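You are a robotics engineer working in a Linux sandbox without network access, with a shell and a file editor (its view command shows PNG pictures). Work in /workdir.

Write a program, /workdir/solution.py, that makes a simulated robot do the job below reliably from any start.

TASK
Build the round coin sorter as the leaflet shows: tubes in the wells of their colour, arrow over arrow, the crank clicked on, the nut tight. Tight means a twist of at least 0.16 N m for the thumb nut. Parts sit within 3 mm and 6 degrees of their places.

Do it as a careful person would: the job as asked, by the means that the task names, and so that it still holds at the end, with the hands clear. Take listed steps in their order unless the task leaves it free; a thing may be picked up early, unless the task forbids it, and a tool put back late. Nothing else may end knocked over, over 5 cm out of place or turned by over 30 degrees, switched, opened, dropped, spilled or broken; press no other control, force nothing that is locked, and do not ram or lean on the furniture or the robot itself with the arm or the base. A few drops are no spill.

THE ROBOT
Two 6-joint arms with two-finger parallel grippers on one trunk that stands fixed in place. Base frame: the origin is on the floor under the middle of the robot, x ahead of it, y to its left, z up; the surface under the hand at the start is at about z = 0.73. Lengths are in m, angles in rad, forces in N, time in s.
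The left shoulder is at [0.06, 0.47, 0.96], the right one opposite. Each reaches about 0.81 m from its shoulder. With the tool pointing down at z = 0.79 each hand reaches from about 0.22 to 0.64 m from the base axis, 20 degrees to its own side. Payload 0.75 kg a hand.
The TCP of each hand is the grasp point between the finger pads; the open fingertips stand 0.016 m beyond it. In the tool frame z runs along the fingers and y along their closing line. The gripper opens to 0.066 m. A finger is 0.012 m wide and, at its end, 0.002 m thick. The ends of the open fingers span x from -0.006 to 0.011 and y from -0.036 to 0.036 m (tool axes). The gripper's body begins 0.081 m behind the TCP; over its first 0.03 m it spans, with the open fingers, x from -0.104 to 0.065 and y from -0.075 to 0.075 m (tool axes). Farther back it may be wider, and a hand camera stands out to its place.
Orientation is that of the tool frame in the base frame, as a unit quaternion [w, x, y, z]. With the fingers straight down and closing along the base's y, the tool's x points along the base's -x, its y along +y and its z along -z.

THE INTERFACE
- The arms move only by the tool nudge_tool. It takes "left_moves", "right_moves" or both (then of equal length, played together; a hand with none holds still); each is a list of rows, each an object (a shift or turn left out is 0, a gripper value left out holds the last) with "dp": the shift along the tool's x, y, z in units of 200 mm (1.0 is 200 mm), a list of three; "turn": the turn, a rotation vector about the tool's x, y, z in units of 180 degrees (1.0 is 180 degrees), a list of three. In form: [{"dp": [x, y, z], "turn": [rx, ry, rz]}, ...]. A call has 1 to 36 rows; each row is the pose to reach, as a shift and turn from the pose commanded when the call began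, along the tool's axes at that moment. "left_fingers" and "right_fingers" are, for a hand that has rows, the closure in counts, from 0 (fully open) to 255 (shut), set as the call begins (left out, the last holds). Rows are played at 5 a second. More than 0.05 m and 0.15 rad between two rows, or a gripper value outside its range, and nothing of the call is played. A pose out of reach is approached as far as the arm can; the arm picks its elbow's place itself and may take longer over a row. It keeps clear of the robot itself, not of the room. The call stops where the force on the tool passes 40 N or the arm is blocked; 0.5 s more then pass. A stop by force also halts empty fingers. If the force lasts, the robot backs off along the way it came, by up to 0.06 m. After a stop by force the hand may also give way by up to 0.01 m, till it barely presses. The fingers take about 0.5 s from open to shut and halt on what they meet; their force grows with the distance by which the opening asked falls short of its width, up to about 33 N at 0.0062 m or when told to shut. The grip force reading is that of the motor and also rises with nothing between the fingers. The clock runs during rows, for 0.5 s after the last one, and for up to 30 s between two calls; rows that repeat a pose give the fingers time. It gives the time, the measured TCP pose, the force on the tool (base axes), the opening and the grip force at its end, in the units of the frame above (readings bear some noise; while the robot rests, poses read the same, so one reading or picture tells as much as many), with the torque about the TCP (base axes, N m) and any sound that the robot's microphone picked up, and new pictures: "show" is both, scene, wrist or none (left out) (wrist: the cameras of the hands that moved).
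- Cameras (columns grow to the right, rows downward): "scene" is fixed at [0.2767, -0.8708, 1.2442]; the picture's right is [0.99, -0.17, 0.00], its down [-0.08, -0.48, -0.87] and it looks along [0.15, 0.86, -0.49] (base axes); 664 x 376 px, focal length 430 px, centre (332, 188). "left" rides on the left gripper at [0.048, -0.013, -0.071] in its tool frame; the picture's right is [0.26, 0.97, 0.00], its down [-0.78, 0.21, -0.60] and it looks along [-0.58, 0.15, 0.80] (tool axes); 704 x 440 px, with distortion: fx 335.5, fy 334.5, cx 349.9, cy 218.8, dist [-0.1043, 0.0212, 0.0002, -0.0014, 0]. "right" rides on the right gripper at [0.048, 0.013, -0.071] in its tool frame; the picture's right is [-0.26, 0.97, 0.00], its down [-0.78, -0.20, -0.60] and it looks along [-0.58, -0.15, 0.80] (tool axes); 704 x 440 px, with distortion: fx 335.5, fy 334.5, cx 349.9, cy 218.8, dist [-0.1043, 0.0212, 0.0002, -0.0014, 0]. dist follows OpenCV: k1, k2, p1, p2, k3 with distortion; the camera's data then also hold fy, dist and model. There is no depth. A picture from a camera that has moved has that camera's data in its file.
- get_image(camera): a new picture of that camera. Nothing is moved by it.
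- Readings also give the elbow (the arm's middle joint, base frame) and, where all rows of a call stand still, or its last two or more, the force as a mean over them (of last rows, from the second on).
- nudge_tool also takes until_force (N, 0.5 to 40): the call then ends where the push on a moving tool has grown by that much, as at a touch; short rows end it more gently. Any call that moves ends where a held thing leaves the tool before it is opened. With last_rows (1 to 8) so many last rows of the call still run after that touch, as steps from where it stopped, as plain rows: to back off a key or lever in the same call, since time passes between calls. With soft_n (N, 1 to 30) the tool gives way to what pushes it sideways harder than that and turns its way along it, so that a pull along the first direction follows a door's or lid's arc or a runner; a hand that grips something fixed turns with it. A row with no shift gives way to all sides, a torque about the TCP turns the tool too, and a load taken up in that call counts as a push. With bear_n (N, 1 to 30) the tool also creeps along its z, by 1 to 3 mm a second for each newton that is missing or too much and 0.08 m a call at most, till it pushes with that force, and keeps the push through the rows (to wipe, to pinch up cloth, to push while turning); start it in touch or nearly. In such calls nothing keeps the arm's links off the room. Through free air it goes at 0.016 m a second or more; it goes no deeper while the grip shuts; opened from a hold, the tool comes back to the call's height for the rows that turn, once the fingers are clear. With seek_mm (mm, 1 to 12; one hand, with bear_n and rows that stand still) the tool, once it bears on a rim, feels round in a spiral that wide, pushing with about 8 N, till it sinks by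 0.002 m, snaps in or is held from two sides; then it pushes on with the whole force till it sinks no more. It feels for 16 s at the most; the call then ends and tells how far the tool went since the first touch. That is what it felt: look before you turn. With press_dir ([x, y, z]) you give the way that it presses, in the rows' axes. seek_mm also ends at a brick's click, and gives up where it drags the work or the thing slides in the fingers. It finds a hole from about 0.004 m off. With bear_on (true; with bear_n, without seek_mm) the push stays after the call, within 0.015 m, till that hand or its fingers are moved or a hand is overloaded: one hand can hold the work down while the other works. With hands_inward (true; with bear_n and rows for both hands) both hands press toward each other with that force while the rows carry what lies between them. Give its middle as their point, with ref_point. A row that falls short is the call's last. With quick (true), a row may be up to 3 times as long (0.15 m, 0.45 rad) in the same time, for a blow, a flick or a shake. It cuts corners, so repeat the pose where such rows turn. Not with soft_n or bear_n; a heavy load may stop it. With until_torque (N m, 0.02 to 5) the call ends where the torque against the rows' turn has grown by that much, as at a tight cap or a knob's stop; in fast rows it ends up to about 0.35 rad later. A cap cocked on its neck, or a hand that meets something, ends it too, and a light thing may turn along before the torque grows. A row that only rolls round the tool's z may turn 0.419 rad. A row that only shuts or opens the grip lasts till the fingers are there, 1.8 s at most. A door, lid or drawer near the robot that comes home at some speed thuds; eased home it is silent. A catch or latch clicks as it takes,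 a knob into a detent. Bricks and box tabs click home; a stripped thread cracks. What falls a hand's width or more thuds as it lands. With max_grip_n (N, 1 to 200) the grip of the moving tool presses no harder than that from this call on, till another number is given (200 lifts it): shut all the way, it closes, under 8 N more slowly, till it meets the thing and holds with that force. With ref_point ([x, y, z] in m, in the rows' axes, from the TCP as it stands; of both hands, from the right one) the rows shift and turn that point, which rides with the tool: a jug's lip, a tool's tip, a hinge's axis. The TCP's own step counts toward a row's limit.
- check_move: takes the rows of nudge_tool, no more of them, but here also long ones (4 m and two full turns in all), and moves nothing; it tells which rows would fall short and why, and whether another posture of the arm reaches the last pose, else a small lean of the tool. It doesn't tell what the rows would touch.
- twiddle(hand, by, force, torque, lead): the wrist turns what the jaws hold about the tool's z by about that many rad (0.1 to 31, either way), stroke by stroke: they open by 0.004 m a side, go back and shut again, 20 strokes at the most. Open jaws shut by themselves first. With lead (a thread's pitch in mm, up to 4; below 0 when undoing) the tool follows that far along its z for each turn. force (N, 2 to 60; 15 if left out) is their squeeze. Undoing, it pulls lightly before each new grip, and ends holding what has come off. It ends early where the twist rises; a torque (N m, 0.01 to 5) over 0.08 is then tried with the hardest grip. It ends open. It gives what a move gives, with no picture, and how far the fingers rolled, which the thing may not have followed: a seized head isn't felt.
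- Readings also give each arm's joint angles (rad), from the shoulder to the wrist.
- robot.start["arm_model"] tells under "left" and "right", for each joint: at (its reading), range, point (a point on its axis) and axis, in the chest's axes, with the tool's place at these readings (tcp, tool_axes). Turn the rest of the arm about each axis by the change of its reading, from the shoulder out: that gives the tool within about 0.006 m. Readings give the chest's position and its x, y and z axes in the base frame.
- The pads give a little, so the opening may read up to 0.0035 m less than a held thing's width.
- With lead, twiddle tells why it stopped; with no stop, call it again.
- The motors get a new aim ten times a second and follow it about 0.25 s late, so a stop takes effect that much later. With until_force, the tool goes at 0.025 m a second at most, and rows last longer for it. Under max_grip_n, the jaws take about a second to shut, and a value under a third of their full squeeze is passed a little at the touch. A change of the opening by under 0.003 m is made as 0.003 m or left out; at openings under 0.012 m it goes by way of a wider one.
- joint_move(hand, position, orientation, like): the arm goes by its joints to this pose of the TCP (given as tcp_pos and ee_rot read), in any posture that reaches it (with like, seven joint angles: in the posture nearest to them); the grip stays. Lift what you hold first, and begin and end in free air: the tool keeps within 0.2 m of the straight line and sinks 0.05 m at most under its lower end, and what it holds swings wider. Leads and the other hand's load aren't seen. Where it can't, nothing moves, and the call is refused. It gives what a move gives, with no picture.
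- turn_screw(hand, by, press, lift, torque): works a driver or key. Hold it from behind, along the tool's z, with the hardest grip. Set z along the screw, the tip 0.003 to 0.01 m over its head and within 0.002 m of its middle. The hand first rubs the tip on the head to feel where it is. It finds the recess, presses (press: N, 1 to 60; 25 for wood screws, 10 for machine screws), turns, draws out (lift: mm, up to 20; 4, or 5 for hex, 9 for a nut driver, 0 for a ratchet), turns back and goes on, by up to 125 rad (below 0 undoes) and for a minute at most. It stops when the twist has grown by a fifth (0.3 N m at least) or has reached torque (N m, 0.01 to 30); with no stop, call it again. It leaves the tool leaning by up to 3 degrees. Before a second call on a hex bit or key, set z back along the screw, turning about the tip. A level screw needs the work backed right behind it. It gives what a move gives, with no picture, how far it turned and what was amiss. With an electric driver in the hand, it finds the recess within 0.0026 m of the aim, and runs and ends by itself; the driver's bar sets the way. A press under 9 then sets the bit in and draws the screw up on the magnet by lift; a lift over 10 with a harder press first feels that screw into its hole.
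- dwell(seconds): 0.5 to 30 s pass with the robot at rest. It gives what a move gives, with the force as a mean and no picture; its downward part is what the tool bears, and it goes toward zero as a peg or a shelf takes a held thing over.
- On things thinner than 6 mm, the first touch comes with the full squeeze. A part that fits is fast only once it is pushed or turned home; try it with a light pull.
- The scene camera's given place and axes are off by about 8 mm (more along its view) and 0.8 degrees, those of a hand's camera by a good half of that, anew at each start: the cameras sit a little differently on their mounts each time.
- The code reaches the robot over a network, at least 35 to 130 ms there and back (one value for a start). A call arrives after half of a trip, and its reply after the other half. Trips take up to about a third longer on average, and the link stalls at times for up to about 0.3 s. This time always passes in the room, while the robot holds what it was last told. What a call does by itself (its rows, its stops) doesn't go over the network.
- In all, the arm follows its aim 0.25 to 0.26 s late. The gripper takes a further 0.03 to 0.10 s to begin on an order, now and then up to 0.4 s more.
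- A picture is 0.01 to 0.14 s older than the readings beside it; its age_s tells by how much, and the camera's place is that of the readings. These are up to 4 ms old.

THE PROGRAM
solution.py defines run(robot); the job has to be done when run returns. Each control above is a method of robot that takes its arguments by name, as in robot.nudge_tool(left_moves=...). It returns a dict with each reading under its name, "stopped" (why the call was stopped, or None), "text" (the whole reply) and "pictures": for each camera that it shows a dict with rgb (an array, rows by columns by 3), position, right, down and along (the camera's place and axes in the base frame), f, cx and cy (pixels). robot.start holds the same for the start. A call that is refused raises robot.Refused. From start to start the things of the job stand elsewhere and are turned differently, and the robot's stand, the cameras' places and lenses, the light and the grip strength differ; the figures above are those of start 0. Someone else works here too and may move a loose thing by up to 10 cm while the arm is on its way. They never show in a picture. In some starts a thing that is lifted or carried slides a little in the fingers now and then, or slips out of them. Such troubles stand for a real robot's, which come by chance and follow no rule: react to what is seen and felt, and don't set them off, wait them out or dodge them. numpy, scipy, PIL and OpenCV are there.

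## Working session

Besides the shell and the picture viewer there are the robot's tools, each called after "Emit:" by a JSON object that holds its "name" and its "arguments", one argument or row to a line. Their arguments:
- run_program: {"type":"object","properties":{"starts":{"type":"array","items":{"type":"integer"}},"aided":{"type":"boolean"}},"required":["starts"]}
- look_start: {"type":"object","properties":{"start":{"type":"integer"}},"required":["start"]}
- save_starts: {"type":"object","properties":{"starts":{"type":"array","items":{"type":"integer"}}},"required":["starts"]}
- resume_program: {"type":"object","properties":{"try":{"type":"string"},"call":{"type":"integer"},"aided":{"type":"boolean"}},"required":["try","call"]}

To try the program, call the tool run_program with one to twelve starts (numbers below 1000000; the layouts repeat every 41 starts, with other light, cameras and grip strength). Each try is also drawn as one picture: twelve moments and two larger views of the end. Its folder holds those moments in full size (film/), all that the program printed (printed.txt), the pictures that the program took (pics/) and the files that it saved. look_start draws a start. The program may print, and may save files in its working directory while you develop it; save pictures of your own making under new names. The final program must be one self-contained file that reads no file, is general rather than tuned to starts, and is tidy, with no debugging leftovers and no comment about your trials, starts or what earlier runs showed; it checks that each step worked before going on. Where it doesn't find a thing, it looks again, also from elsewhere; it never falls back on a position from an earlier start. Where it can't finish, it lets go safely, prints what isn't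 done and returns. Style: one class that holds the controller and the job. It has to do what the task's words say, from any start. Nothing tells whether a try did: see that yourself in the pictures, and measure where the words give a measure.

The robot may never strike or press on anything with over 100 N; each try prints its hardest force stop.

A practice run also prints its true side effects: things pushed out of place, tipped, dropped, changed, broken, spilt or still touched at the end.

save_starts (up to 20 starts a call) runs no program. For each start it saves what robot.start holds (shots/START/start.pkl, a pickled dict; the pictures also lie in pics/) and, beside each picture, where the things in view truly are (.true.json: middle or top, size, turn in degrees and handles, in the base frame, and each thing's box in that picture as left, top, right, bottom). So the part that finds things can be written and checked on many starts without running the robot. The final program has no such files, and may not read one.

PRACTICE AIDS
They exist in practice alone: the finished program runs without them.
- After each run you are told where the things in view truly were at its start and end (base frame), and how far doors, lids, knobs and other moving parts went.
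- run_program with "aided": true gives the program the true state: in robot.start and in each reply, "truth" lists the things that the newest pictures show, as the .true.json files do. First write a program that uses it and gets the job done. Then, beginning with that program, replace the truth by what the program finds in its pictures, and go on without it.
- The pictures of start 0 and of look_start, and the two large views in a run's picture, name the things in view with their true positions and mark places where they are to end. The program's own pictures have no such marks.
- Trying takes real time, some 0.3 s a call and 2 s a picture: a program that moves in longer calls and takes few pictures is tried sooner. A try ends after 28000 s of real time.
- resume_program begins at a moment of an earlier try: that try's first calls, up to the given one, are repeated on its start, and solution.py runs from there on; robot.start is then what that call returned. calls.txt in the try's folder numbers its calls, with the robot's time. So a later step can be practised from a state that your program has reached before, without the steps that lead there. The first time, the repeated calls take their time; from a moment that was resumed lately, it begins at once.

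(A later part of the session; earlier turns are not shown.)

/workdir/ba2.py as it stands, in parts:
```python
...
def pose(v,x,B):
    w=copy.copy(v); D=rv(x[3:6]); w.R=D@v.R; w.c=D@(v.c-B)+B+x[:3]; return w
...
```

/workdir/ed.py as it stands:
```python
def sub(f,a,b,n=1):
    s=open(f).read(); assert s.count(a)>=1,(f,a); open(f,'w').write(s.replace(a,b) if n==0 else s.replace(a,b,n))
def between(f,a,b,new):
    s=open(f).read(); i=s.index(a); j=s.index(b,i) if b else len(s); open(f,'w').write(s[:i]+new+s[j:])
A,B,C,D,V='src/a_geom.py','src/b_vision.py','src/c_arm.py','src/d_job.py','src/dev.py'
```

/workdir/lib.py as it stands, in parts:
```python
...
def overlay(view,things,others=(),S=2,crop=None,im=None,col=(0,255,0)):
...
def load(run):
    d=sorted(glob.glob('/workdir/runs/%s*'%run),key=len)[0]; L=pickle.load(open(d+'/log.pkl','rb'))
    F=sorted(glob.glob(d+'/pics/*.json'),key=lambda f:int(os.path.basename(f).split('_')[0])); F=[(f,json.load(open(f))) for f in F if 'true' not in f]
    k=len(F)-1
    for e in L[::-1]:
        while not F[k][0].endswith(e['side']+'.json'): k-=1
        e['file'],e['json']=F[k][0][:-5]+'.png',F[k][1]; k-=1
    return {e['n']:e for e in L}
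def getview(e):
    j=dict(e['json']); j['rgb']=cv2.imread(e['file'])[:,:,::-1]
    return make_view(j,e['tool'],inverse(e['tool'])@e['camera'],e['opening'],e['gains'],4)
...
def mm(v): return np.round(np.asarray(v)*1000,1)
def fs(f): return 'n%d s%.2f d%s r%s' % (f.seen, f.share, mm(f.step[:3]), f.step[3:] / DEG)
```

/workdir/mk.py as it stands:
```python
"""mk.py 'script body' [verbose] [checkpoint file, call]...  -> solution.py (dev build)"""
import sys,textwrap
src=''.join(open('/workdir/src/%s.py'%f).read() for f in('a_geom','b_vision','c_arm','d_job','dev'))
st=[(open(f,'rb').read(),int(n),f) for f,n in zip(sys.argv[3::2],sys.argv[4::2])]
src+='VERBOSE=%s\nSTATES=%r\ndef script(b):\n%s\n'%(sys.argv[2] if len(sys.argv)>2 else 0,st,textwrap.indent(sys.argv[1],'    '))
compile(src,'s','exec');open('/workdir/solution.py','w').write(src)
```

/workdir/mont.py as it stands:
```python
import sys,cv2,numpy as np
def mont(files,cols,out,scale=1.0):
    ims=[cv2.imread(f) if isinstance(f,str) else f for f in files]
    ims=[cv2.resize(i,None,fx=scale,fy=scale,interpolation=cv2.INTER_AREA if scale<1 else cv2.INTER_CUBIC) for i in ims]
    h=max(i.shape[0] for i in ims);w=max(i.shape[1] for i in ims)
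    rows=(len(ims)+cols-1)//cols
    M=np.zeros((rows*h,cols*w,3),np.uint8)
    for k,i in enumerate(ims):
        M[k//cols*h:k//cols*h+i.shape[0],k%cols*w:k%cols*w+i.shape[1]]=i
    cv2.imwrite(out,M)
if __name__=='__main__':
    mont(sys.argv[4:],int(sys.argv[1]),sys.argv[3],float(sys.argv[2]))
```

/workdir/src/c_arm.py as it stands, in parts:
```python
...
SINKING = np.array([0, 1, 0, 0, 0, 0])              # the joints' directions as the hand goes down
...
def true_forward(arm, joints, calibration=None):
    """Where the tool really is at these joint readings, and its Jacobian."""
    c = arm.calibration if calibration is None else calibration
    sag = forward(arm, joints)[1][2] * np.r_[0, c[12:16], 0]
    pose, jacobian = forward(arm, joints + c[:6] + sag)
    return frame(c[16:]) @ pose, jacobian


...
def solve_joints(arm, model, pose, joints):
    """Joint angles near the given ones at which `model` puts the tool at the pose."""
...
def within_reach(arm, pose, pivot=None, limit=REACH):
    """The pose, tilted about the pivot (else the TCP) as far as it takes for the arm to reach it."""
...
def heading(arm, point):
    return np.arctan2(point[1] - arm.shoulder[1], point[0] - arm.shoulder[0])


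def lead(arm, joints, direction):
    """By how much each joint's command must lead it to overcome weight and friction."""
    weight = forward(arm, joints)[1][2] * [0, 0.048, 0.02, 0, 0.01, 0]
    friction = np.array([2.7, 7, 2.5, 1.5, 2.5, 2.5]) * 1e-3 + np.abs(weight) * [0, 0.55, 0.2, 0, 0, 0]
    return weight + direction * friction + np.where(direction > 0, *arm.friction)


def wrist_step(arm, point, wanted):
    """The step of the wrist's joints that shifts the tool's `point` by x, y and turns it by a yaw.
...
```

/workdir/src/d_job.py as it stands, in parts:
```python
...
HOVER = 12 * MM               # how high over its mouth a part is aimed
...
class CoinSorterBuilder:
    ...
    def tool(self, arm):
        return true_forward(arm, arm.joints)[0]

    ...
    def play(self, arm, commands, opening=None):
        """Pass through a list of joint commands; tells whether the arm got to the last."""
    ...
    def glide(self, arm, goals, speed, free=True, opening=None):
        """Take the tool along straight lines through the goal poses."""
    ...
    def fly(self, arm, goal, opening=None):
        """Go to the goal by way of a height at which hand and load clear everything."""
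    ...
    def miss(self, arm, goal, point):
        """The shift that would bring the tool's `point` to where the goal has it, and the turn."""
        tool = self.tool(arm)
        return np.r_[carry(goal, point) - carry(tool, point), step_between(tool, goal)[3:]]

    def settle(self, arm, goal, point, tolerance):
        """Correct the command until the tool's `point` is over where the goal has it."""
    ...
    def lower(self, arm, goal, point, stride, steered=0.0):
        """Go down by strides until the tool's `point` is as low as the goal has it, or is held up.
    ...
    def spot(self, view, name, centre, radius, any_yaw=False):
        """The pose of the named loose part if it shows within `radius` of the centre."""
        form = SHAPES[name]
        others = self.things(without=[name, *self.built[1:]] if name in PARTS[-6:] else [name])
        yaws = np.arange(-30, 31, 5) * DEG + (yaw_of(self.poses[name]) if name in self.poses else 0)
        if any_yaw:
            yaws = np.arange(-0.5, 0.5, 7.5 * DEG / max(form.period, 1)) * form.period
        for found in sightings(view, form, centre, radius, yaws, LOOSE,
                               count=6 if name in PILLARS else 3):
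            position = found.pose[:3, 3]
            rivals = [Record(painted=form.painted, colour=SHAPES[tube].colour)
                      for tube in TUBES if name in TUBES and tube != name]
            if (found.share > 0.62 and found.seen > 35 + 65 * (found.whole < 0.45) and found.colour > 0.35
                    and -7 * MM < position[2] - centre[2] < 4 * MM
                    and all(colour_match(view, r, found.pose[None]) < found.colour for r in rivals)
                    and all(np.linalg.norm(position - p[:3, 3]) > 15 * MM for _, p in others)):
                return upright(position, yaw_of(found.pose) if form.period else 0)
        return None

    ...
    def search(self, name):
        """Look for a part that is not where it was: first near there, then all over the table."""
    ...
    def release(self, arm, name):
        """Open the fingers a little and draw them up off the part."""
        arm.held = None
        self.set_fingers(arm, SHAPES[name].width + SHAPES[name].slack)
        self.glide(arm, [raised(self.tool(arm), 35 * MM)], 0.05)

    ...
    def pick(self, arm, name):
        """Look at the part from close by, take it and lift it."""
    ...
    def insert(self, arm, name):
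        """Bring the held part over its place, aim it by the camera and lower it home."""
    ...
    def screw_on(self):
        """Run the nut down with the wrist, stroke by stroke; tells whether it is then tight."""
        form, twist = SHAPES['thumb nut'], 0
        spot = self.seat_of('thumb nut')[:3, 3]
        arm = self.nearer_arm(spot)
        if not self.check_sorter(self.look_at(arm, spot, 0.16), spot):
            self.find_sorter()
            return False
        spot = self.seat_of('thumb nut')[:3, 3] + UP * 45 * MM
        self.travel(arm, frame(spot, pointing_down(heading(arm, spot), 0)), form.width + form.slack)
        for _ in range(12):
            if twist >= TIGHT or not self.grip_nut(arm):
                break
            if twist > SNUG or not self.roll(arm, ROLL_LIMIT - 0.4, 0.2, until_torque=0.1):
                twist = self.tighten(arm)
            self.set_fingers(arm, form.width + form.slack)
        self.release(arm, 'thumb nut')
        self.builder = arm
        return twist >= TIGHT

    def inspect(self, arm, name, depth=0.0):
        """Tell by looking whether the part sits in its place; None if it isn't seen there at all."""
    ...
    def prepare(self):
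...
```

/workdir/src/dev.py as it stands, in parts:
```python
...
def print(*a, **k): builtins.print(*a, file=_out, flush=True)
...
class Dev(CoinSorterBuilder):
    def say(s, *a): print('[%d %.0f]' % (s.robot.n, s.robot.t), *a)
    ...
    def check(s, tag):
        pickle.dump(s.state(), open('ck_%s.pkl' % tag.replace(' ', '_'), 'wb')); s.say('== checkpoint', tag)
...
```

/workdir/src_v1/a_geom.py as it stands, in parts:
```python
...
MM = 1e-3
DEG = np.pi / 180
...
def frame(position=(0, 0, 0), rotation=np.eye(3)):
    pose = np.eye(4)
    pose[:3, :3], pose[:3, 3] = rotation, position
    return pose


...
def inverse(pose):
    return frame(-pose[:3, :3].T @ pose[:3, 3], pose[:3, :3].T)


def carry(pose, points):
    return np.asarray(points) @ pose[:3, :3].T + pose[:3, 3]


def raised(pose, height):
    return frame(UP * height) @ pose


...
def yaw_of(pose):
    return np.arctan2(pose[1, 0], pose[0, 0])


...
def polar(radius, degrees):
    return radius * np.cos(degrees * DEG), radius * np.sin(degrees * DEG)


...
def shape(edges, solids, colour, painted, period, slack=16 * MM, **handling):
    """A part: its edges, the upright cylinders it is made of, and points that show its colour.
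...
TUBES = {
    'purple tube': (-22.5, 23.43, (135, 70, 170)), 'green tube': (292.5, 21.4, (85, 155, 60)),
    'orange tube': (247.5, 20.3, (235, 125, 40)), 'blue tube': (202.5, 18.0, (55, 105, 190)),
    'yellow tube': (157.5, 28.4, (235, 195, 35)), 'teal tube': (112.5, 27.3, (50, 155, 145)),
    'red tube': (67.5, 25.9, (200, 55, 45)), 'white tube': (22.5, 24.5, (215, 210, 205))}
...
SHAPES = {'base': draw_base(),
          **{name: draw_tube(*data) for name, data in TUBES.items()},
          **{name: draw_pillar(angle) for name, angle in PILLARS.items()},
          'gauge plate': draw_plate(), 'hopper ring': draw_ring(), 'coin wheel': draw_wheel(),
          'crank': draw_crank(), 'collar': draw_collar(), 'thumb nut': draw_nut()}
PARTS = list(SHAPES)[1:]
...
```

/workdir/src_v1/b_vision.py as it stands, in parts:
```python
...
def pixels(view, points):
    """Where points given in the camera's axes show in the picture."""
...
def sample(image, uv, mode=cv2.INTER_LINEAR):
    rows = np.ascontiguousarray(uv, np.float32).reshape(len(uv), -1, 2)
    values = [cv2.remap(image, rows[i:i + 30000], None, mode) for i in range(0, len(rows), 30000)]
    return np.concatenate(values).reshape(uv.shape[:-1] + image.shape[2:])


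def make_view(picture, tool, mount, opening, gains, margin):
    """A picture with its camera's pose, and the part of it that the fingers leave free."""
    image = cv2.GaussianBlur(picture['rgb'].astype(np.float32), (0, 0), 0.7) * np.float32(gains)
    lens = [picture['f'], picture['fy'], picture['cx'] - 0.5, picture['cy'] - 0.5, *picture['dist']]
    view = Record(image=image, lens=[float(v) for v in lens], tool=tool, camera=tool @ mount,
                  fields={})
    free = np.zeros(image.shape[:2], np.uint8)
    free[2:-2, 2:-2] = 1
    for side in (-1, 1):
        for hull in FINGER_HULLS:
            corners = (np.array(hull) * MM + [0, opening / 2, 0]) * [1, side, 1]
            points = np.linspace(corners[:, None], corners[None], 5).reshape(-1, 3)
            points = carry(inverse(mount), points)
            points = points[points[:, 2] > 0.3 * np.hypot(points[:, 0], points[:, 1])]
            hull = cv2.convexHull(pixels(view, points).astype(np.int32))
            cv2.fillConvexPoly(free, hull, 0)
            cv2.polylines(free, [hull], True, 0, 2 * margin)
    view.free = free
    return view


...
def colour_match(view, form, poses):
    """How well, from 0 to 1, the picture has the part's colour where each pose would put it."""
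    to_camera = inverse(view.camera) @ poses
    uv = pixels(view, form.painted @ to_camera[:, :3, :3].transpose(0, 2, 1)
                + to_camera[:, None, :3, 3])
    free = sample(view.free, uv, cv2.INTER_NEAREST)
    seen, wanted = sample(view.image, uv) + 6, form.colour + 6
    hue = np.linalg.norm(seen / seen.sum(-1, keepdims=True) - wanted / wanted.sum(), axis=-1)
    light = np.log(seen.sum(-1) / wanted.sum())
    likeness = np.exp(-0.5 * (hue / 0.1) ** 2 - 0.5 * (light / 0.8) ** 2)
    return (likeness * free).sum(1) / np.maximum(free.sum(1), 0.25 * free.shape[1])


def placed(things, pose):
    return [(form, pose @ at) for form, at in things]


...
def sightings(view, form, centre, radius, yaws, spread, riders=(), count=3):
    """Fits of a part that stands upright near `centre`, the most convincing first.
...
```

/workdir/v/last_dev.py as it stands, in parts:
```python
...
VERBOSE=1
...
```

```bash
cd /workdir && cat > t9.py <<'E'
from lib import *
L=load('023_start14'); ims=[]
for n in 142,144:
    e=L[n]; v=getview(e); print(n,e['by'],e['gains']); form=SHAPES['orange tube']
    c=L[142]['poses']['orange tube'][:3,3]
    LOOSE = np.r_[5 * MM, 5 * MM, 1.5 * MM, 0.003, 0.003, 0.2]
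    for f in sightings(v,form,c,12*MM,[0],LOOSE):
        print(fs(f),f.whole,mm(f.pose[:3,3]-c),f.colour,[(t[:3],round(colour_match(v,Record(painted=form.painted,colour=SHAPES[t].colour),f.pose[None])[0],2)) for t in TUBES])
        print(np.median(sample(v.image,pixels(v,carry(inverse(v.camera)@f.pose,form.painted))),axis=0))
    ims.append(overlay(v,[(form,L[142]['poses']['orange tube'])],S=1))
cv2.imwrite('v/m.png',np.hstack(ims))
E
python3 t9.py
```

```text
142 pick/fit_part [0.87 0.99 1.14]
n127 s0.98 d[0.6 0.1 0.4] r[-0.26 -0.06 -0.01] 1.0 [ 0.6 -1.4  0.4] 0.5014158549067566 [('pur', np.float64(0.0)), ('gre', np.float64(0.04)), ('ora', np.float64(0.5)), ('blu', np.float64(0.0)), ('yel', np.float64(0.61)), ('tea', np.float64(0.0)), ('red', np.float64(0.06)), ('whi', np.float64(0.09))]
[221.41 164.86  72.45]
n127 s0.48 d[ 3.9 -3.  -5.3] r[-0.13 -0.22 -0.24] 1.0 [ 0.9 -1.5 -5.3] 0.6330940074947571 [('pur', np.float64(0.0)), ('gre', np.float64(0.04)), ('ora', np.float64(0.63)), ('blu', np.float64(0.0)), ('yel', np.float64(0.47)), ('tea', np.float64(0.0)), ('red', np.float64(0.15)), ('whi', np.float64(0.1))]
[220.11 151.26  56.28]
n127 s0.45 d[-3.9  0.1  4.8] r[-0.02  0.15  0.06] 1.0 [ 0.6 -1.4  4.8] 0.4304860945241605 [('pur', np.float64(0.0)), ('gre', np.float64(0.02)), ('ora', np.float64(0.43)), ('blu', np.float64(0.0)), ('yel', np.float64(0.35)), ('tea', np.float64(0.0)), ('red', np.float64(0.11)), ('whi', np.float64(0.06))]
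[139.69  88.35  51.71]
144 look_at/search [0.87 0.99 1.14]
n129 s0.93 d[ 4.6  0.6 -0.8] r[-0.09 -0.08 -0.01] 1.0 [ 1.6 -0.9 -0.8] 0.4579604340521543 [('pur', np.float64(0.0)), ('gre', np.float64(0.04)), ('ora', np.float64(0.46)), ('blu', np.float64(0.0)), ('yel', np.float64(0.47)), ('tea', np.float64(0.0)), ('red', np.float64(0.07)), ('whi', np.float64(0.14))]
[216.46 154.84  78.47]
n129 s0.92 d[ 0.1  0.6 -0.8] r[-0.09 -0.09  0.04] 1.0 [ 1.6 -0.9 -0.8] 0.4585059490295647 [('pur', np.float64(0.0)), ('gre', np.float64(0.04)), ('ora', np.float64(0.46)), ('blu', np.float64(0.0)), ('yel', np.float64(0.47)), ('tea', np.float64(0.0)), ('red', np.float64(0.07)), ('whi', np.float64(0.14))]
[216.58 154.81  78.38]
n129 s0.92 d[-4.4 -0.9 -0.8] r[-0.09 -0.08  0.02] 1.0 [ 1.6 -0.9 -0.8] 0.45778856408792246 [('pur', np.float64(0.0)), ('gre', np.float64(0.04)), ('ora', np.float64(0.46)), ('blu', np.float64(0.0)), ('yel', np.float64(0.47)), ('tea', np.float64(0.0)), ('red', np.float64(0.07)), ('whi', np.float64(0.14))]
[216.53 154.97  78.68]
```

View /workdir/v/m.png

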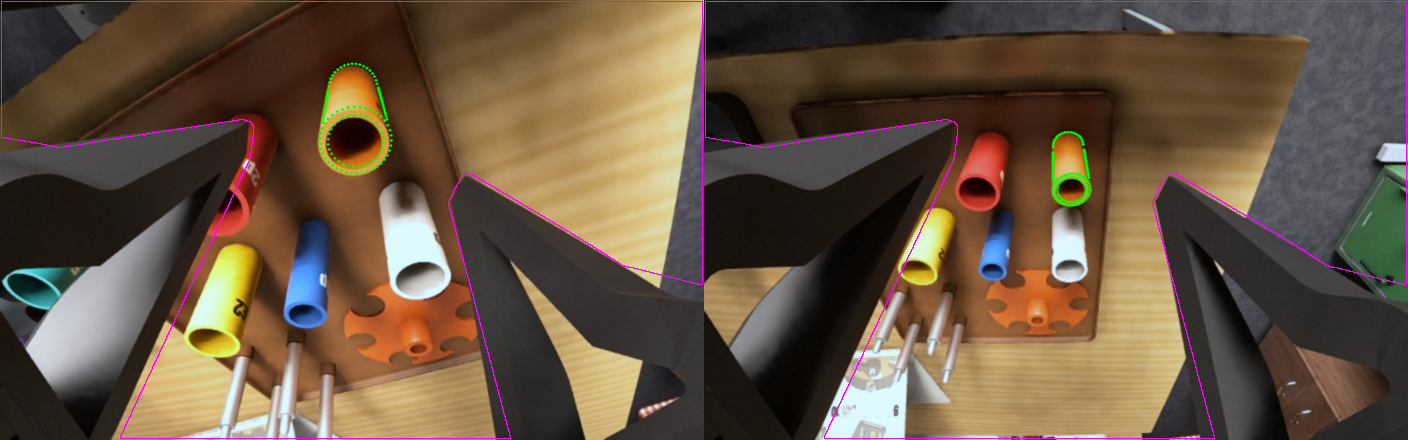

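```bash
cd /workdir && python3 - <<'E'
from ed import *
between(B,"    seen, wanted = sample(view.image, uv) + 6","def placed",'''    seen, likeness = sample(view.image, uv) + 6, 0
    for exposure in (1, 1.6):
        wanted = np.minimum(exposure * form.colour, view.white) + 6
        hue = np.linalg.norm(seen / seen.sum(-1, keepdims=True) - wanted / wanted.sum(), axis=-1)
        light = np.log(seen.sum(-1) / wanted.sum())
        likeness = np.maximum(likeness, np.exp(-0.5 * (hue / 0.1) ** 2 - 0.5 * (light / 0.8) ** 2))
    return (likeness * free).sum(1) / np.maximum(free.sum(1), 0.25 * free.shape[1])


''')
sub(B,"""    view = Record(image=image, lens=[float(v) for v in lens], tool=tool, camera=tool @ mount,
                  fields={})""","""    view = Record(image=image, white=255 * gains, lens=[float(v) for v in lens], tool=tool,
                  camera=tool @ mount, fields={})""")
sub(D,"""                      for tube in TUBES if name in TUBES and tube != name]""","""                      for tube in TUBES if name in TUBES and 0 < abs(SHAPES[tube].width - form.width) < 5 * MM]""")
E
cat > t10.py <<'E'
from lib import *
import collections
LOOSE = np.r_[5 * MM, 5 * MM, 1.5 * MM, 0.003, 0.003, 0.2]
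R=collections.defaultdict(list)
for d in sorted(glob.glob('runs/018*')+glob.glob('runs/019*')+glob.glob('runs/023*')):
    L=load(d[5:]); 
    for n,e in L.items():
        if not e['by'].startswith('pick'): continue
        name=PARTS[len(e['built'])-1]; form=SHAPES[name]; v=getview(e); p=e['poses'][name]
        F=sightings(v,form,p[:3,3],12*MM,yaw_of(p)+np.arange(-30,31,5)*DEG,LOOSE,count=3)
        if not F: R[name].append((0,0,0,0));continue
        f=F[0]; riv=max([colour_match(v,Record(painted=form.painted,colour=SHAPES[t].colour),f.pose[None])[0] for t in TUBES if name in TUBES and 0<abs(SHAPES[t].width-form.width)<5*MM],default=0)
        R[name].append((f.share,f.seen,f.colour,riv))
for k,r in R.items():
    r=np.array(r); print('%-14s'%k,len(r),'share',np.sort(r[:,0])[:4],'seen',np.sort(r[:,1])[:3],'colour',np.sort(r[:,2])[:4],'margin',np.sort(r[:,2]-r[:,3])[:2])
E
python3 t10.py
```

```text
purple tube    12 share [0.91 0.93 0.93 0.94] seen [139. 139. 139.] colour [0.73 0.79 0.84 0.86] margin [0.39 0.44]
green tube     12 share [0.9  0.94 0.94 0.94] seen [131. 131. 131.] colour [0.66 0.72 0.73 0.76] margin [0.28 0.44]
orange tube    12 share [0.93 0.95 0.95 0.95] seen [125. 127. 127.] colour [0.64 0.74 0.77 0.8 ] margin [0.54 0.65]
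blue tube      11 share [0.87 0.91 0.92 0.93] seen [119. 119. 119.] colour [0.71 0.89 0.89 0.9 ] margin [0.71 0.88]
yellow tube    11 share [0.9  0.93 0.94 0.94] seen [153. 154. 155.] colour [0.85 0.86 0.9  0.91] margin [0.77 0.77]
teal tube      11 share [0.89 0.94 0.95 0.97] seen [151. 151. 152.] colour [0.92 0.92 0.94 0.94] margin [0.74 0.81]
red tube       11 share [0.9  0.93 0.93 0.93] seen [147. 147. 147.] colour [0.83 0.87 0.89 0.91] margin [0.78 0.83]
white tube     11 share [0.87 0.9  0.91 0.91] seen [143. 143. 143.] colour [0.94 0.94 0.96 0.97] margin [0.74 0.75]
first pillar   11 share [0.85 0.86 0.88 0.89] seen [81. 81. 81.] colour [0.85 0.91 0.95 0.95] margin [0.85 0.91]
second pillar  11 share [0.88 0.9  0.9  0.93] seen [81. 81. 81.] colour [0.9  0.92 0.92 0.93] margin [0.9  0.92]
third pillar   12 share [0.85 0.86 0.9  0.91] seen [81. 81. 81.] colour [0.91 0.92 0.92 0.93] margin [0.91 0.92]
fourth pillar  12 share [0.86 0.9  0.91 0.91] seen [81. 81. 81.] colour [0.9  0.92 0.92 0.93] margin [0.9  0.92]
gauge plate    14 share [0.49 0.87 0.87 0.87] seen [684. 685. 689.] colour [0.75 0.82 0.84 0.85] margin [0.75 0.82]
hopper ring    13 share [0.45 0.95 0.95 0.96] seen [150. 154. 154.] colour [0.78 0.95 0.96 0.97] margin [0.78 0.95]
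coin wheel     8 share [0.88 0.9  0.93 0.93] seen [247. 252. 252.] colour [0.8  0.85 0.87 0.88] margin [0.8  0.85]
crank          9 share [0.   0.72 0.75 0.76] seen [  0. 154. 156.] colour [0.   0.85 0.87 0.88] margin [0.   0.85]
collar         8 share [0.95 0.95 0.96 0.98] seen [84. 84. 84.] colour [0.86 0.97 0.97 0.98] margin [0.86 0.97]
thumb nut      8 share [0.93 0.94 0.94 0.95] seen [84. 85. 85.] colour [0.65 0.81 0.89 0.91] margin [0.65 0.81]
```

```bash
cd /workdir && sed -n '/checkpoint yellow/,/checkpoint teal/p' runs/023_start15/log.txt | sed 's/off \[[^]]*\]//' | cut -c1-110 | grep -v "settle 0" | head -60;  grep "cal " runs/023_start1[25]/log.txt | cut -c1-230
```

```text
[214 391] == checkpoint yellow tube
[214 391]   plan yellow tube left yaw -40 tilt 0 stretch 0.413 0.511
[216 394]   spot yellow tube [410.3 262.1 734.9] y0.0 l0.0 [-0.1  0.8  0.5]
[216 394]   plan yellow tube left yaw -40 tilt 0 stretch 0.412 0.511
[219 399]    lower (0.015,) [-0.1  1.1 -1.2] [ 0.2 -0.1  0.1]  [1.8, -1.1, 5.1] 0.0468
[222 402]    settle 3 [-0.3  0.8 -3.3] [0.1 0.1 0. ]
[223 403]   grasp yellow tube True 33.2 34.6
[226 409]   grip n118 s0.97 d[-0.9  1.2 -0.1] r[ 0.2 -0.4  0. ]
[226 409]   sorter n486 s0.88 d[0.3 0.1 0.3] r[-0.3 -0.1 -0. ] 
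[230 413]    lower (0.003,) [-0.7  0.5 -0.1] [-0.1  0.2 -0.1]  [1.7, -1.6, 4.8] 0.0329
[238 421]    settle 8 [ 0.9  0.5 -2.5] [-0.1 -0.3 -0.1]
[241 424]    lower (0.005, 0.0167) [ 2.2 -3.4 10.9] [-0.9 -0.7 -0.1]  [1.1, -6.3, 18.3] 0.0329
[244 432]    lower (0.005, 0.0167) [ 4.7 -6.8 11. ] [-1.8 -1.1 -0.3]  [0.7, -2.1, 20.4] 0.0329
[245 432]   grip n111 s0.99 d[ 0.3 -0.1 -1. ] r[-1.2  5.1  0.1]
[245 432]   sorter n484 s0.90 d[ 0.1  0.  -0. ] r[-0.3 -0.2  0. ] 
[248 436]   grip n119 s0.97 d[-0. -0.  0.] r[0.  0.1 0. ]
[248 436]   sorter n473 s0.89 d[ 0.1 -0.1  0.3] r[-0.3 -0.1 -0.1] 
[251 439]    lower (0.003,) [-0.4  0.6  0.1] [ 0.7 -0.1  0.2]  [-1.2, 0.7, 4.2] 0.0329
[256 443]    settle 5 [ 0.4  0.2 -3.2] [ 0.5 -0.3 -0. ]
[258 446]    lower (0.005, 0.0167) [ 1.8 -1.5 10.7] [-0.1 -0.4  0.1]  [1.7, -1.5, 11.3] 0.0329
[261 453]    lower (0.005, 0.0167) [ 5.1 -4.2  9.1] [-0.7 -1.   0. ]  [3.1, -3.2, 13.7] 0.0329
[262 453]   grip n97 s0.96 d[ 0.8  0.1 -1.2] r[ 1.   0.1 -0.5]
[262 453]   sorter n470 s0.84 d[ 0.   0.2 -0.2] r[-0.3 -0.2  0.1] 
[265 457]   grip n122 s0.92 d[-0.  -0.1  0. ] r[-0.1 -1.2  0.1]
[265 457]   sorter n456 s0.87 d[-0.1 -0.3  0.2] r[-0.3 -0.1 -0. ] 
[268 460]    lower (0.003,) [-0.7  1.3 -0.5] [-0.1 -0.6  0.1]  [2.6, -2.1, 5.3] 0.0329
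[276 468]    settle 8 [ 0.1 -0.9 -2.3] [-0.7 -0.9 -0.2]
[279 472]    lower (0.005, 0.0167) [ 1.4 -2.2 11.1] [-1.  -1.1 -0.2]  [-3.5, 8.0, 16.6] 0.0329
[282 479]    lower (0.005, 0.0167) [ 5.7 -5.9 10.9] [-1.9 -1.8 -0.1]  [1.2, 1.5, 15.9] 0.0329
[283 479]   grip n107 s0.96 d[-0.1  0.1  0.6] r[ 0.6  0.1 -0.4]
[283 479]   sorter n460 s0.82 d[ 0.4  0.  -0. ] r[-0.3 -0.2  0. ] 
[286 484]   grip n121 s0.95 d[-0. -0.  0.] r[-0.   0.5  0. ]
[286 484]   sorter n437 s0.86 d[-0.5  0.1 -0.2] r[-0.3 -0.1 -0. ] 
[289 487]    lower (0.003,) [-0.   1.8 -0.5] [0.8 0.4 0.3]  [-2.1, 3.6, 3.8] 0.0329
[291 489]    settle 2 [-0.5  0.4 -0.6] [0.4 0.5 0.4]
[294 492]    lower (0.005, 0.0167) [ 3.  -4.4 11.3] [-0.5 -0.3 -0.3]  [-1.0, 2.1, 13.8] 0.0329
[297 500]    lower (0.005, 0.0167) [ 6.4 -7.7 11. ] [-1.6 -0.9 -0. ]  [0.9, 1.3, 16.6] 0.0329
[298 500]   grip n116 s0.97 d[ 0.9  0.  -2.5] r[ 0.  -1.6 -0.1]
[298 500]   sorter n440 s0.81 d[0.3 0.  0.2] r[-0.3 -0.1 -0. ] 
[301 504]   grip n127 s0.96 d[-0. -0.  0.] r[-0.  -0.1  0. ]
[301 504]   sorter n442 s0.82 d[ 0.  -0.   0.1] r[-0.3 -0.   0. ] 
[305 508]    lower (0.003,) [1.3 0.7 0.7] [-0.1 -0.6  0. ]  [1.0, -2.2, 6.0] 0.0329
[306 509]    settle 1 [0.  0.5 0. ] [-0.2 -0.2  0.1]
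[310 514]    lower (0.005, 0.0167) [ 1.1 -1.   0.6] [-0.3 -0.2  0.3]  [0.0, -0.7, 7.9] 0.0329
[311 514]   grip n99 s0.97 d[ 0.  -0.  -0.1] r[-0. -0.  0.]
[311 514]   sorter n436 s0.76 d[-0.1 -0.2 -0.3] r[-0.2 -0.1 -0. ] 
[315 518]   sorter n763 s0.86 d[-0.1 -0.3 -0.2] r[ 0.   0.2 -0. ] 
[315 518] INSPECT yellow tube True [-0.9  1.2  1. ] [ 0.4  0.3 -0. ] real 566
[315 518] == checkpoint teal tube
runs/023_start12/log.txt:[13 25] cal right misfit 3.5 [ 0.  -0.4 -1.1  6.1  1.5 -1.2] [ 3.5 -0.8 -6.4] [ 0.3  0.1 -0. ] [-11.8   0.4   1.9   1.6] [-0.   0.  -5.7] gains [ 89.  97. 113.] [496.  -27.9 752. ] y-0.7 l0.0
runs/023_start12/log.txt:[24 53] cal left misfit 3.6 [ 1.8  0.5 -0.5 -3.1 -2.4  1. ] [ 3.9  0.5 -2.3] [ 0. -0.  0.] [ 3.9  2.1 -1.2 -0.1] [-2.6  5.2  0.6] gains [ 91.  97. 113.] [510.8 -45.8 752. ] y-2.2 l0.0
runs/023_start12/log.txt:[67 157] cal right misfit 4.4 [-1.7 -0.9 -0.7  6.2  1.2 -1.4] [ 3.6 -1.2 -3.5] [ 0.3  0.1 -0. ] [-19.7  -2.4   7.7  -6.1] [ 2.6 -4.5 -2.5] gains [ 89.  98. 113.] [395.1 -62.  752. ] y-5.2 l0.0
runs/023_start12/log.txt:[80 197] cal left misfit 4.6 [ 1.6  0.1 -0.7 -3.1 -2.3  1.2] [ 3.9  0.7 -1.8] [ 0. -0.  0.] [ -2.1 -12.6 -15.3   3.6] [-2.6  3.4 -0.3] gains [ 91.  97. 113.] [396.5 -61.1 752. ] y-5.3 l0.0
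runs/023_start15/log.txt:[13 25] cal right misfit 2.1 [ 0.  -0.1 -0.2  0.9 -3.6  0.9] [ 1.  -4.5  1.7] [-0.3  0.2  0. ] [ 0.5 -1.1 -1.5  4. ] [-0.   0.  -0.9] gains [ 97.  97. 105.] [447.7 -25.3 752. ] y-10.7 l0.0
runs/023_start15/log.txt:[24 52] cal left misfit 2.8 [-1.1  0.9 -1.1  3.8 -1.3 -3.5] [ 2.   1.4 -5.8] [-0.  -0.1 -0. ] [11.7  4.3 -9.3  2.3] [ 0.8  3.8 -0.3] gains [ 96.  98. 106.] [446.6 -29.1 752. ] y-10.6 l0.0
runs/023_start15/log.txt:[75 161] cal right misfit 2.8 [ 0.  -0.  -0.5  0.9 -3.5  0.9] [ 1.1 -4.4  1.2] [-0.2  0.2  0. ] [ -3.2  -8.8 -13.7   2.4] [-0.8 -4.2 -0.8] gains [ 97.  97. 106.] [445.3 -19.5 752. ] y-3.1 l0.0
runs/023_start15/log.txt:[88 202] cal left misfit 3.2 [-1.1  0.2 -0.7  3.9 -1.5 -3.5] [ 2.1  1.5 -3.7] [-0.1 -0.1 -0. ] [ 2.   2.1 -8.3 -3.1] [0.9 3.6 0.9] gains [ 96.  98. 106.] [445.6 -18.9 752. ] y-3.0 l0.0
```

```bash
cd /workdir && cat > x3.py <<'E'
global VERBOSE
def sway_down(self, arm, point, depth, radius, rows=32):
    start = arm.command + (arm.joints + lead(arm, arm.joints, SINKING) - arm.command) * SINKING
    goal = within_reach(arm, raised(true_forward(arm, start)[0], -depth), limit=0.594)
    end = solve_joints(arm, true_forward, goal, start)
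    cs = [c + wrist_step(arm, point, [*polar(radius * min(i / 3, 1, (rows - i) / 3), 60 * i), 0]) for i, c in enumerate(np.linspace(start, end, rows + 1))]
    self.play(arm, cs[1:] + [end])
def set_down(self, arm, pose):
    entry, foot = (12.5 * MM if arm.held in TUBES else 13.5 * MM), arm.grip[:3, 3]
    goal = frame([*polar(-0.6 * MM, heading(arm, pose[:3, 3]) / DEG), 0]) @ pose @ inverse(arm.grip)
    self.settle(arm, raised(goal, SHAPES[arm.held].entry + HOVER), foot, 3 * MM)
    self.lower(arm, raised(goal, entry + 1.5 * MM), foot, 4 * MM)
    self.settle(arm, raised(goal, entry + 1.5 * MM), foot, 1.3 * MM)
    m = self.miss(arm, goal, foot)
    if self.mode: sway_down(self, arm, foot, 8 * MM, self.mode * MM)
    m2 = self.miss(arm, goal, foot)
    lacking = self.lower(arm, goal, foot, 5 * MM, entry + 5 * MM)
    self.say('RESULT', self.mode, arm.held, '%.0f' % (lacking / MM), mm(-m[:3]), mm(-m2[:3]), mm(-self.miss(arm, goal, foot)[:3]))
    return lacking
Dev.set_down = set_down
b.prepare(); left = b.arms[1]; b.check('prepared')
rng = np.random.default_rng(1)
for name in 'yellow tube', 'white tube', 'second pillar', 'third pillar':
    if not (b.pick(left, name) or b.pick(left, name)): continue
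    for k in range(9):
        b.mode = (0, 2, 3.2)[k % 3]; b.insert(left, name)
        if k < 8:
            b.glide(left, [raised(b.tool(left), 0.03)], 0.03, free=False)
            b.fly(left, frame(np.r_[rng.uniform(-.04, .04), rng.uniform(0.02, .1), 0.1]) @ b.tool(left))
    b.release(left, name); b.inspect(left, name); b.built.append(name)
E
python3 mk.py "$(cat x3.py)" 1
```

```text
(no output)
```

Emit:
{"name": "run_program", "arguments": {
  "starts": [12,15,13,17]
}}

```text
start 12: the program ran to its end; ended at 1113 s after 657 calls; force stops 0; side effects: none; picture: runs/024_start12/film.png
truly, at the start (base frame, m): round coin sorter base middle [0.507, -0.047, 0.741], turned -92.0 degrees; five pence tube middle [0.45, 0.328, 0.771], turned -90.0 degrees; one penny tube middle [0.37, 0.394, 0.771], turned -90.0 degrees; twenty pence tube middle [0.45, 0.196, 0.771], turned -90.0 degrees; one pound tube middle [0.37, 0.262, 0.771], turned -90.0 degrees; ten pence tube middle [0.45, 0.394, 0.771], turned -90.0 degrees; two pence tube middle [0.37, 0.328, 0.771], turned -90.0 degrees; fifty pence tube middle [0.37, 0.196, 0.771], turned -90.0 degrees; two pound tube middle [0.45, 0.262, 0.771], turned -90.0 degrees; pillar middle [0.555, 0.25, 0.78], turned -90.0 degrees; pillar middle [0.62, 0.25, 0.78], turned -90.0 degrees; pillar middle [0.555, 0.19, 0.78], turned -90.0 degrees; pillar middle [0.62, 0.19, 0.78], turned -90.0 degrees; gauge plate middle [0.562, -0.303, 0.766], turned -92.0 degrees; hopper ring middle [0.385, -0.4, 0.746], turned -92.0 degrees; coin wheel middle [0.59, 0.357, 0.747], turned -90.0 degrees
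truly, at the end (base frame, m): round coin sorter base middle [0.404, 0.024, 0.741], turned -96.0 degrees; one penny tube middle [0.37, 0.394, 0.771], turned -90.0 degrees; twenty pence tube middle [0.45, 0.196, 0.771], turned -90.0 degrees; ten pence tube middle [0.456, 0.039, 0.773], turned -110.0 degrees; two pence tube middle [0.37, 0.328, 0.771], turned -90.0 degrees; fifty pence tube middle [0.37, 0.196, 0.771], turned -90.0 degrees; two pound tube middle [0.36, 0.049, 0.773], turned -91.0 degrees; pillar middle [0.555, 0.25, 0.78], turned -90.0 degrees; pillar middle [0.338, -0.032, 0.784], turned -107.0 degrees; pillar middle [0.474, 0.079, 0.784], turned -92.0 degrees; pillar middle [0.62, 0.19, 0.78], turned -90.0 degrees; gauge plate middle [0.562, -0.303, 0.766], turned -92.0 degrees; hopper ring middle [0.385, -0.4, 0.746], turned -92.0 degrees; coin wheel middle [0.59, 0.357, 0.747], turned -90.0 degrees; collar middle [0.355, -0.257, 0.739], turned -92.0 degrees; crank middle [0.434, -0.265, 0.754], turned -92.0 degrees
real 1159 s built 5

start 15: the program ran to its end; ended at 1141 s after 716 calls; force stops 0; side effects: none; picture: runs/024_start15/film.png
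truly, at the start (base frame, m): round coin sorter base middle [0.434, -0.028, 0.741], turned -101.0 degrees; five pence tube middle [0.4, 0.328, 0.771], turned -90.0 degrees; one penny tube middle [0.32, 0.394, 0.771], turned -90.0 degrees; twenty pence tube middle [0.4, 0.196, 0.771], turned -90.0 degrees; one pound tube middle [0.32, 0.262, 0.771], turned -90.0 degrees; ten pence tube middle [0.4, 0.394, 0.771], turned -90.0 degrees; two pence tube middle [0.32, 0.328, 0.771], turned -90.0 degrees; fifty pence tube middle [0.32, 0.196, 0.771], turned -90.0 degrees; two pound tube middle [0.4, 0.262, 0.771], turned -90.0 degrees; pillar middle [0.505, 0.25, 0.78], turned -90.0 degrees; pillar middle [0.57, 0.25, 0.78], turned -90.0 degrees; pillar middle [0.505, 0.19, 0.78], turned -90.0 degrees; pillar middle [0.57, 0.19, 0.78], turned -90.0 degrees; gauge plate middle [0.514, -0.249, 0.766], turned -92.0 degrees; hopper ring middle [0.337, -0.346, 0.746], turned -92.0 degrees; coin wheel middle [0.54, 0.357, 0.747], turned -90.0 degrees
truly, at the end (base frame, m): round coin sorter base middle [0.355, 0.013, 0.741], turned -95.0 degrees; five pence tube middle [0.4, 0.328, 0.771], turned -90.0 degrees; one penny tube middle [0.32, 0.394, 0.771], turned -90.0 degrees; twenty pence tube middle [0.4, 0.196, 0.771], turned -90.0 degrees; one pound tube middle [0.32, 0.262, 0.771], turned -90.0 degrees; ten pence tube middle [0.408, 0.028, 0.773], turned -81.0 degrees; two pence tube middle [0.32, 0.328, 0.771], turned -90.0 degrees; fifty pence tube middle [0.32, 0.196, 0.771], turned -90.0 degrees; two pound tube middle [0.312, 0.038, 0.773], turned -91.0 degrees; pillar middle [0.505, 0.25, 0.78], turned -90.0 degrees; pillar middle [0.29, -0.044, 0.784], turned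 -102.0 degrees; pillar middle [0.425, 0.069, 0.784], turned -110.0 degrees; pillar middle [0.57, 0.19, 0.78], turned -90.0 degrees; gauge plate middle [0.514, -0.249, 0.766], turned -92.0 degrees; hopper ring middle [0.337, -0.346, 0.746], turned -92.0 degrees; coin wheel middle [0.54, 0.357, 0.747], turned -90.0 degrees
real 1151 s built 5

start 13: the program ran to its end; ended at 928 s after 555 calls; force stops 0; side effects: none; picture: runs/024_start13/film.png
truly, at the start (base frame, m): round coin sorter base middle [0.468, 0.021, 0.741], turned -93.0 degrees; five pence tube middle [0.4, 0.378, 0.771], turned -90.0 degrees; one penny tube middle [0.32, 0.444, 0.771], turned -90.0 degrees; twenty pence tube middle [0.4, 0.246, 0.771], turned -90.0 degrees; one pound tube middle [0.32, 0.312, 0.771], turned -90.0 degrees; ten pence tube middle [0.4, 0.444, 0.771], turned -90.0 degrees; two pence tube middle [0.32, 0.378, 0.771], turned -90.0 degrees; fifty pence tube middle [0.32, 0.246, 0.771], turned -90.0 degrees; two pound tube middle [0.4, 0.312, 0.771], turned -90.0 degrees; pillar middle [0.505, 0.3, 0.78], turned -90.0 degrees; pillar middle [0.57, 0.3, 0.78], turned -90.0 degrees; pillar middle [0.505, 0.24, 0.78], turned -90.0 degrees; pillar middle [0.57, 0.24, 0.78], turned -90.0 degrees; gauge plate middle [0.524, -0.193, 0.766], turned -91.0 degrees; hopper ring middle [0.348, -0.29, 0.746], turned -91.0 degrees; coin wheel middle [0.54, 0.407, 0.747], turned -90.0 degrees
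truly, at the end (base frame, m): round coin sorter base middle [0.363, 0.012, 0.741], turned -90.0 degrees; five pence tube middle [0.4, 0.378, 0.771], turned -90.0 degrees; one penny tube middle [0.32, 0.444, 0.771], turned -90.0 degrees; twenty pence tube middle [0.4, 0.246, 0.771], turned -90.0 degrees; one pound tube middle [0.32, 0.312, 0.771], turned -90.0 degrees; ten pence tube middle [0.413, 0.032, 0.773], turned -89.0 degrees; two pence tube middle [0.32, 0.378, 0.771], turned -90.0 degrees; fifty pence tube middle [0.32, 0.246, 0.771], turned -90.0 degrees; two pound tube middle [0.317, 0.031, 0.773], turned -86.0 degrees; pillar middle [0.505, 0.3, 0.78], turned -90.0 degrees; pillar middle [0.303, -0.05, 0.784], turned -97.0 degrees; pillar middle [0.427, 0.075, 0.784], turned -101.0 degrees; pillar middle [0.57, 0.24, 0.78], turned -90.0 degrees; gauge plate middle [0.524, -0.193, 0.766], turned -91.0 degrees; hopper ring middle [0.348, -0.29, 0.746], turned -91.0 degrees; coin wheel middle [0.54, 0.407, 0.747], turned -90.0 degrees
real 921 s built 5

start 17: the program ran to its end; ended at 1074 s after 622 calls; force stops 0; side effects: none; picture: runs/024_start17/film.png
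truly, at the start (base frame, m): round coin sorter base middle [0.407, -0.073, 0.741], turned -89.0 degrees; five pence tube middle [0.35, 0.278, 0.771], turned -90.0 degrees; one penny tube middle [0.27, 0.344, 0.771], turned -90.0 degrees; twenty pence tube middle [0.35, 0.146, 0.771], turned -90.0 degrees; one pound tube middle [0.27, 0.212, 0.771], turned -90.0 degrees; ten pence tube middle [0.35, 0.344, 0.771], turned -90.0 degrees; two pence tube middle [0.27, 0.278, 0.771], turned -90.0 degrees; fifty pence tube middle [0.27, 0.146, 0.771], turned -90.0 degrees; two pound tube middle [0.35, 0.212, 0.771], turned -90.0 degrees; pillar middle [0.455, 0.2, 0.78], turned -90.0 degrees; pillar middle [0.52, 0.2, 0.78], turned -90.0 degrees; pillar middle [0.455, 0.14, 0.78], turned -90.0 degrees; pillar middle [0.52, 0.14, 0.78], turned -90.0 degrees; gauge plate middle [0.474, -0.296, 0.766], turned -90.0 degrees; hopper ring middle [0.301, -0.399, 0.746], turned -90.0 degrees; coin wheel middle [0.49, 0.307, 0.747], turned -90.0 degrees
truly, at the end (base frame, m): round coin sorter base middle [0.322, -0.009, 0.741], turned -94.0 degrees; five pence tube middle [0.35, 0.278, 0.771], turned -90.0 degrees; one penny tube middle [0.27, 0.344, 0.771], turned -90.0 degrees; twenty pence tube middle [0.35, 0.146, 0.771], turned -90.0 degrees; one pound tube middle [0.27, 0.212, 0.771], turned -90.0 degrees; ten pence tube middle [0.375, 0.007, 0.773], turned -88.0 degrees; two pence tube middle [0.27, 0.278, 0.771], turned -90.0 degrees; fifty pence tube middle [0.27, 0.146, 0.771], turned -90.0 degrees; two pound tube middle [0.279, 0.014, 0.773], turned -99.0 degrees; pillar middle [0.455, 0.2, 0.78], turned -90.0 degrees; pillar middle [0.258, -0.067, 0.784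], turned -88.0 degrees; pillar middle [0.392, 0.048, 0.784], turned -100.0 degrees; pillar middle [0.52, 0.14, 0.78], turned -90.0 degrees; gauge plate middle [0.474, -0.296, 0.766], turned -90.0 degrees; hopper ring middle [0.301, -0.399, 0.746], turned -90.0 degrees; coin wheel middle [0.49, 0.307, 0.747], turned -90.0 degrees
real 1142 s built 5
```

```bash
cd /workdir && cat > t11.py <<'E'
import re,glob,collections,sys,numpy as np
np.set_printoptions(suppress=True,precision=1)
R=collections.defaultdict(list)
for f in sorted(glob.glob('runs/%s*/log.txt'%sys.argv[1])):
    for l in open(f):
        m=re.search(r'RESULT (\S+) (\w+) (\w+) (\S+) \[(.*?)\] \[(.*?)\] \[(.*?)\]',l)
        if m: R[m[3],m[1]].append((f[14:-8],m[2],float(m[4]),*[np.array(m[k].split(),float) for k in (5,6,7)]))
for k,r in sorted(R.items()):
    bad=[e for e in r if e[2]>3.5]; print(k,len(bad),'/',len(r),'mean final ok',np.mean([e[5] for e in r if e[2]<=3.5],0))
    for e in bad[:12]: print('    ',*e)
E
python3 t11.py 024
```

```text
('pillar', '0') 2 / 26 mean final ok [-0.1 -0.3  0.2]
     12 second 12.0 [-0.2 -0.1 15.7] [-0.2 -0.1 15.7] [ 1.4 -0.8 11.7]
     15 second 13.0 [ 0.3 -0.6 13.3] [ 0.3 -0.6 13.3] [ 2.  -2.6 12.7]
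('pillar', '2') 2 / 26 mean final ok [-0.5  0.4  0.2]
     13 third 13.0 [-0.3  0.  22.8] [ 1.2 -2.3 13.9] [ 5.4 -6.7 13.1]
     15 third 13.0 [ 0.7  0.7 13.5] [ 4.3 -1.5 12.9] [ 4.5 -2.  13. ]
('pillar', '3.2') 3 / 27 mean final ok [-0.5  0.2  0.3]
     15 second 12.0 [-1.   0.6 14.4] [ 0.6 -4.1 12.5] [ 1.5 -5.3 12.4]
     15 third 11.0 [ 0.7 -0.3 13.5] [ 4.4 -4.5 11.2] [ 4.4 -4.7 11.3]
     17 second 13.0 [-0.3  0.5 15.6] [ 1.3 -3.8 13.1] [ 3.  -5.6 13. ]
('tube', '0') 10 / 34 mean final ok [ 0.5 -0.5  0.7]
     12 white 11.0 [-0.2 -0.9 14.2] [-0.2 -0.9 14.2] [ 2.9 -2.1 10.5]
     12 white 11.0 [-0.1 -1.2 15.1] [-0.1 -1.2 15.1] [ 1.6 -2.4 11.3]
     13 yellow 11.0 [ 1.1 -0.4 14.2] [ 1.1 -0.4 14.2] [ 0.9 -1.4 11. ]
     15 yellow 12.0 [ 0.   0.4 15. ] [ 0.   0.4 15. ] [ 0.6 -0.5 11.5]
     15 white 11.0 [ 0.4 -0.6 13.5] [ 0.4 -0.6 13.5] [ 1.2 -1.3 11.4]
     15 white 10.0 [-0.3  0.1 12.9] [-0.3  0.1 12.9] [ 3.3 -1.8 10.1]
     15 white 11.0 [ 0.1 -0.  14.8] [ 0.1 -0.  14.8] [ 3.1 -1.5 10.8]
     15 white 11.0 [-0.3  0.2 14.9] [-0.3  0.2 14.9] [ 2.3 -1.6 11.2]
     15 white 12.0 [-0.3 -0.6 14.4] [-0.3 -0.6 14.4] [ 2.  -2.5 11.6]
     15 white 11.0 [-0.4 -0.6 14.3] [-0.4 -0.6 14.3] [ 1.7 -2.5 11.5]
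('tube', '2') 6 / 30 mean final ok [-0.  -0.1  0.8]
     12 yellow 11.0 [-0.6 -0.1 13.9] [ 4.  -3.  11.4] [ 6.8 -5.4 11.1]
     12 white 15.0 [ 0.6 -0.1 15.6] [ 3.7 -1.8 15.2] [ 4.8 -2.5 14.9]
     15 yellow 10.0 [-0.1 -0.2 14.7] [ 1.7 -2.4 10.9] [ 4.  -4.8  9.9]
     15 white 11.0 [ 0.  -0.6 14. ] [ 1.6 -2.3 11.3] [ 2.4 -2.7 11.2]
     15 white 11.0 [ 0.1 -0.5 14.2] [ 1.8 -2.7 11.5] [ 4.1 -4.3 11.4]
     17 white 11.0 [-0.6 -0.2 14.7] [ 1.1 -2.3 11.8] [ 3.7 -4.2 11.5]
('tube', '3.2') 7 / 31 mean final ok [-0.5  0.4  0.7]
     12 yellow 12.0 [ 0.4 -0.6 12.9] [ 3.1 -2.3 11.8] [ 5.3 -4.3 11.5]
     12 yellow 11.0 [ 0.   0.8 14.3] [ 2.1 -2.6 11.5] [ 5.5 -5.5 11.3]
     12 white 11.0 [-0.2 -0.2 13.5] [ 2.6 -1.5 11. ] [ 4.1 -3.  11.2]
     13 yellow 11.0 [-0.9  0.4 13.7] [ 1.5 -1.5 11. ] [ 3.3 -3.2 10.7]
     17 yellow 11.0 [-1.1  0.2 13.9] [ 0.6 -1.7 11.4] [ 1.8 -3.9 11.4]
     17 yellow 11.0 [ 0.5 -0.7 13.7] [ 1.2 -2.7 11.5] [ 4.  -6.6 11.3]
     17 white 11.0 [-0.7 -0.1 12.7] [ 0.4 -1.9 11. ] [ 2.1 -4.  11.1]
```

```bash
cd /workdir && python3 - <<'E'
s=open('x3.py').read()
s=s.replace("polar(-0.6 * MM,","polar(-self.mode * MM,").replace("    if self.mode: sway_down(self, arm, foot, 8 * MM, self.mode * MM)\n","").replace("(0, 2, 3.2)","(1.2, 2.0, 2.8)").replace("'second pillar', 'third pillar'","'green tube', 'third pillar'").replace("range(9)","range(12)").replace("k < 8","k < 11")
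open('x3.py','w').write(s)
E
python3 mk.py "$(cat x3.py)" 1
```

```text
(no output)
```

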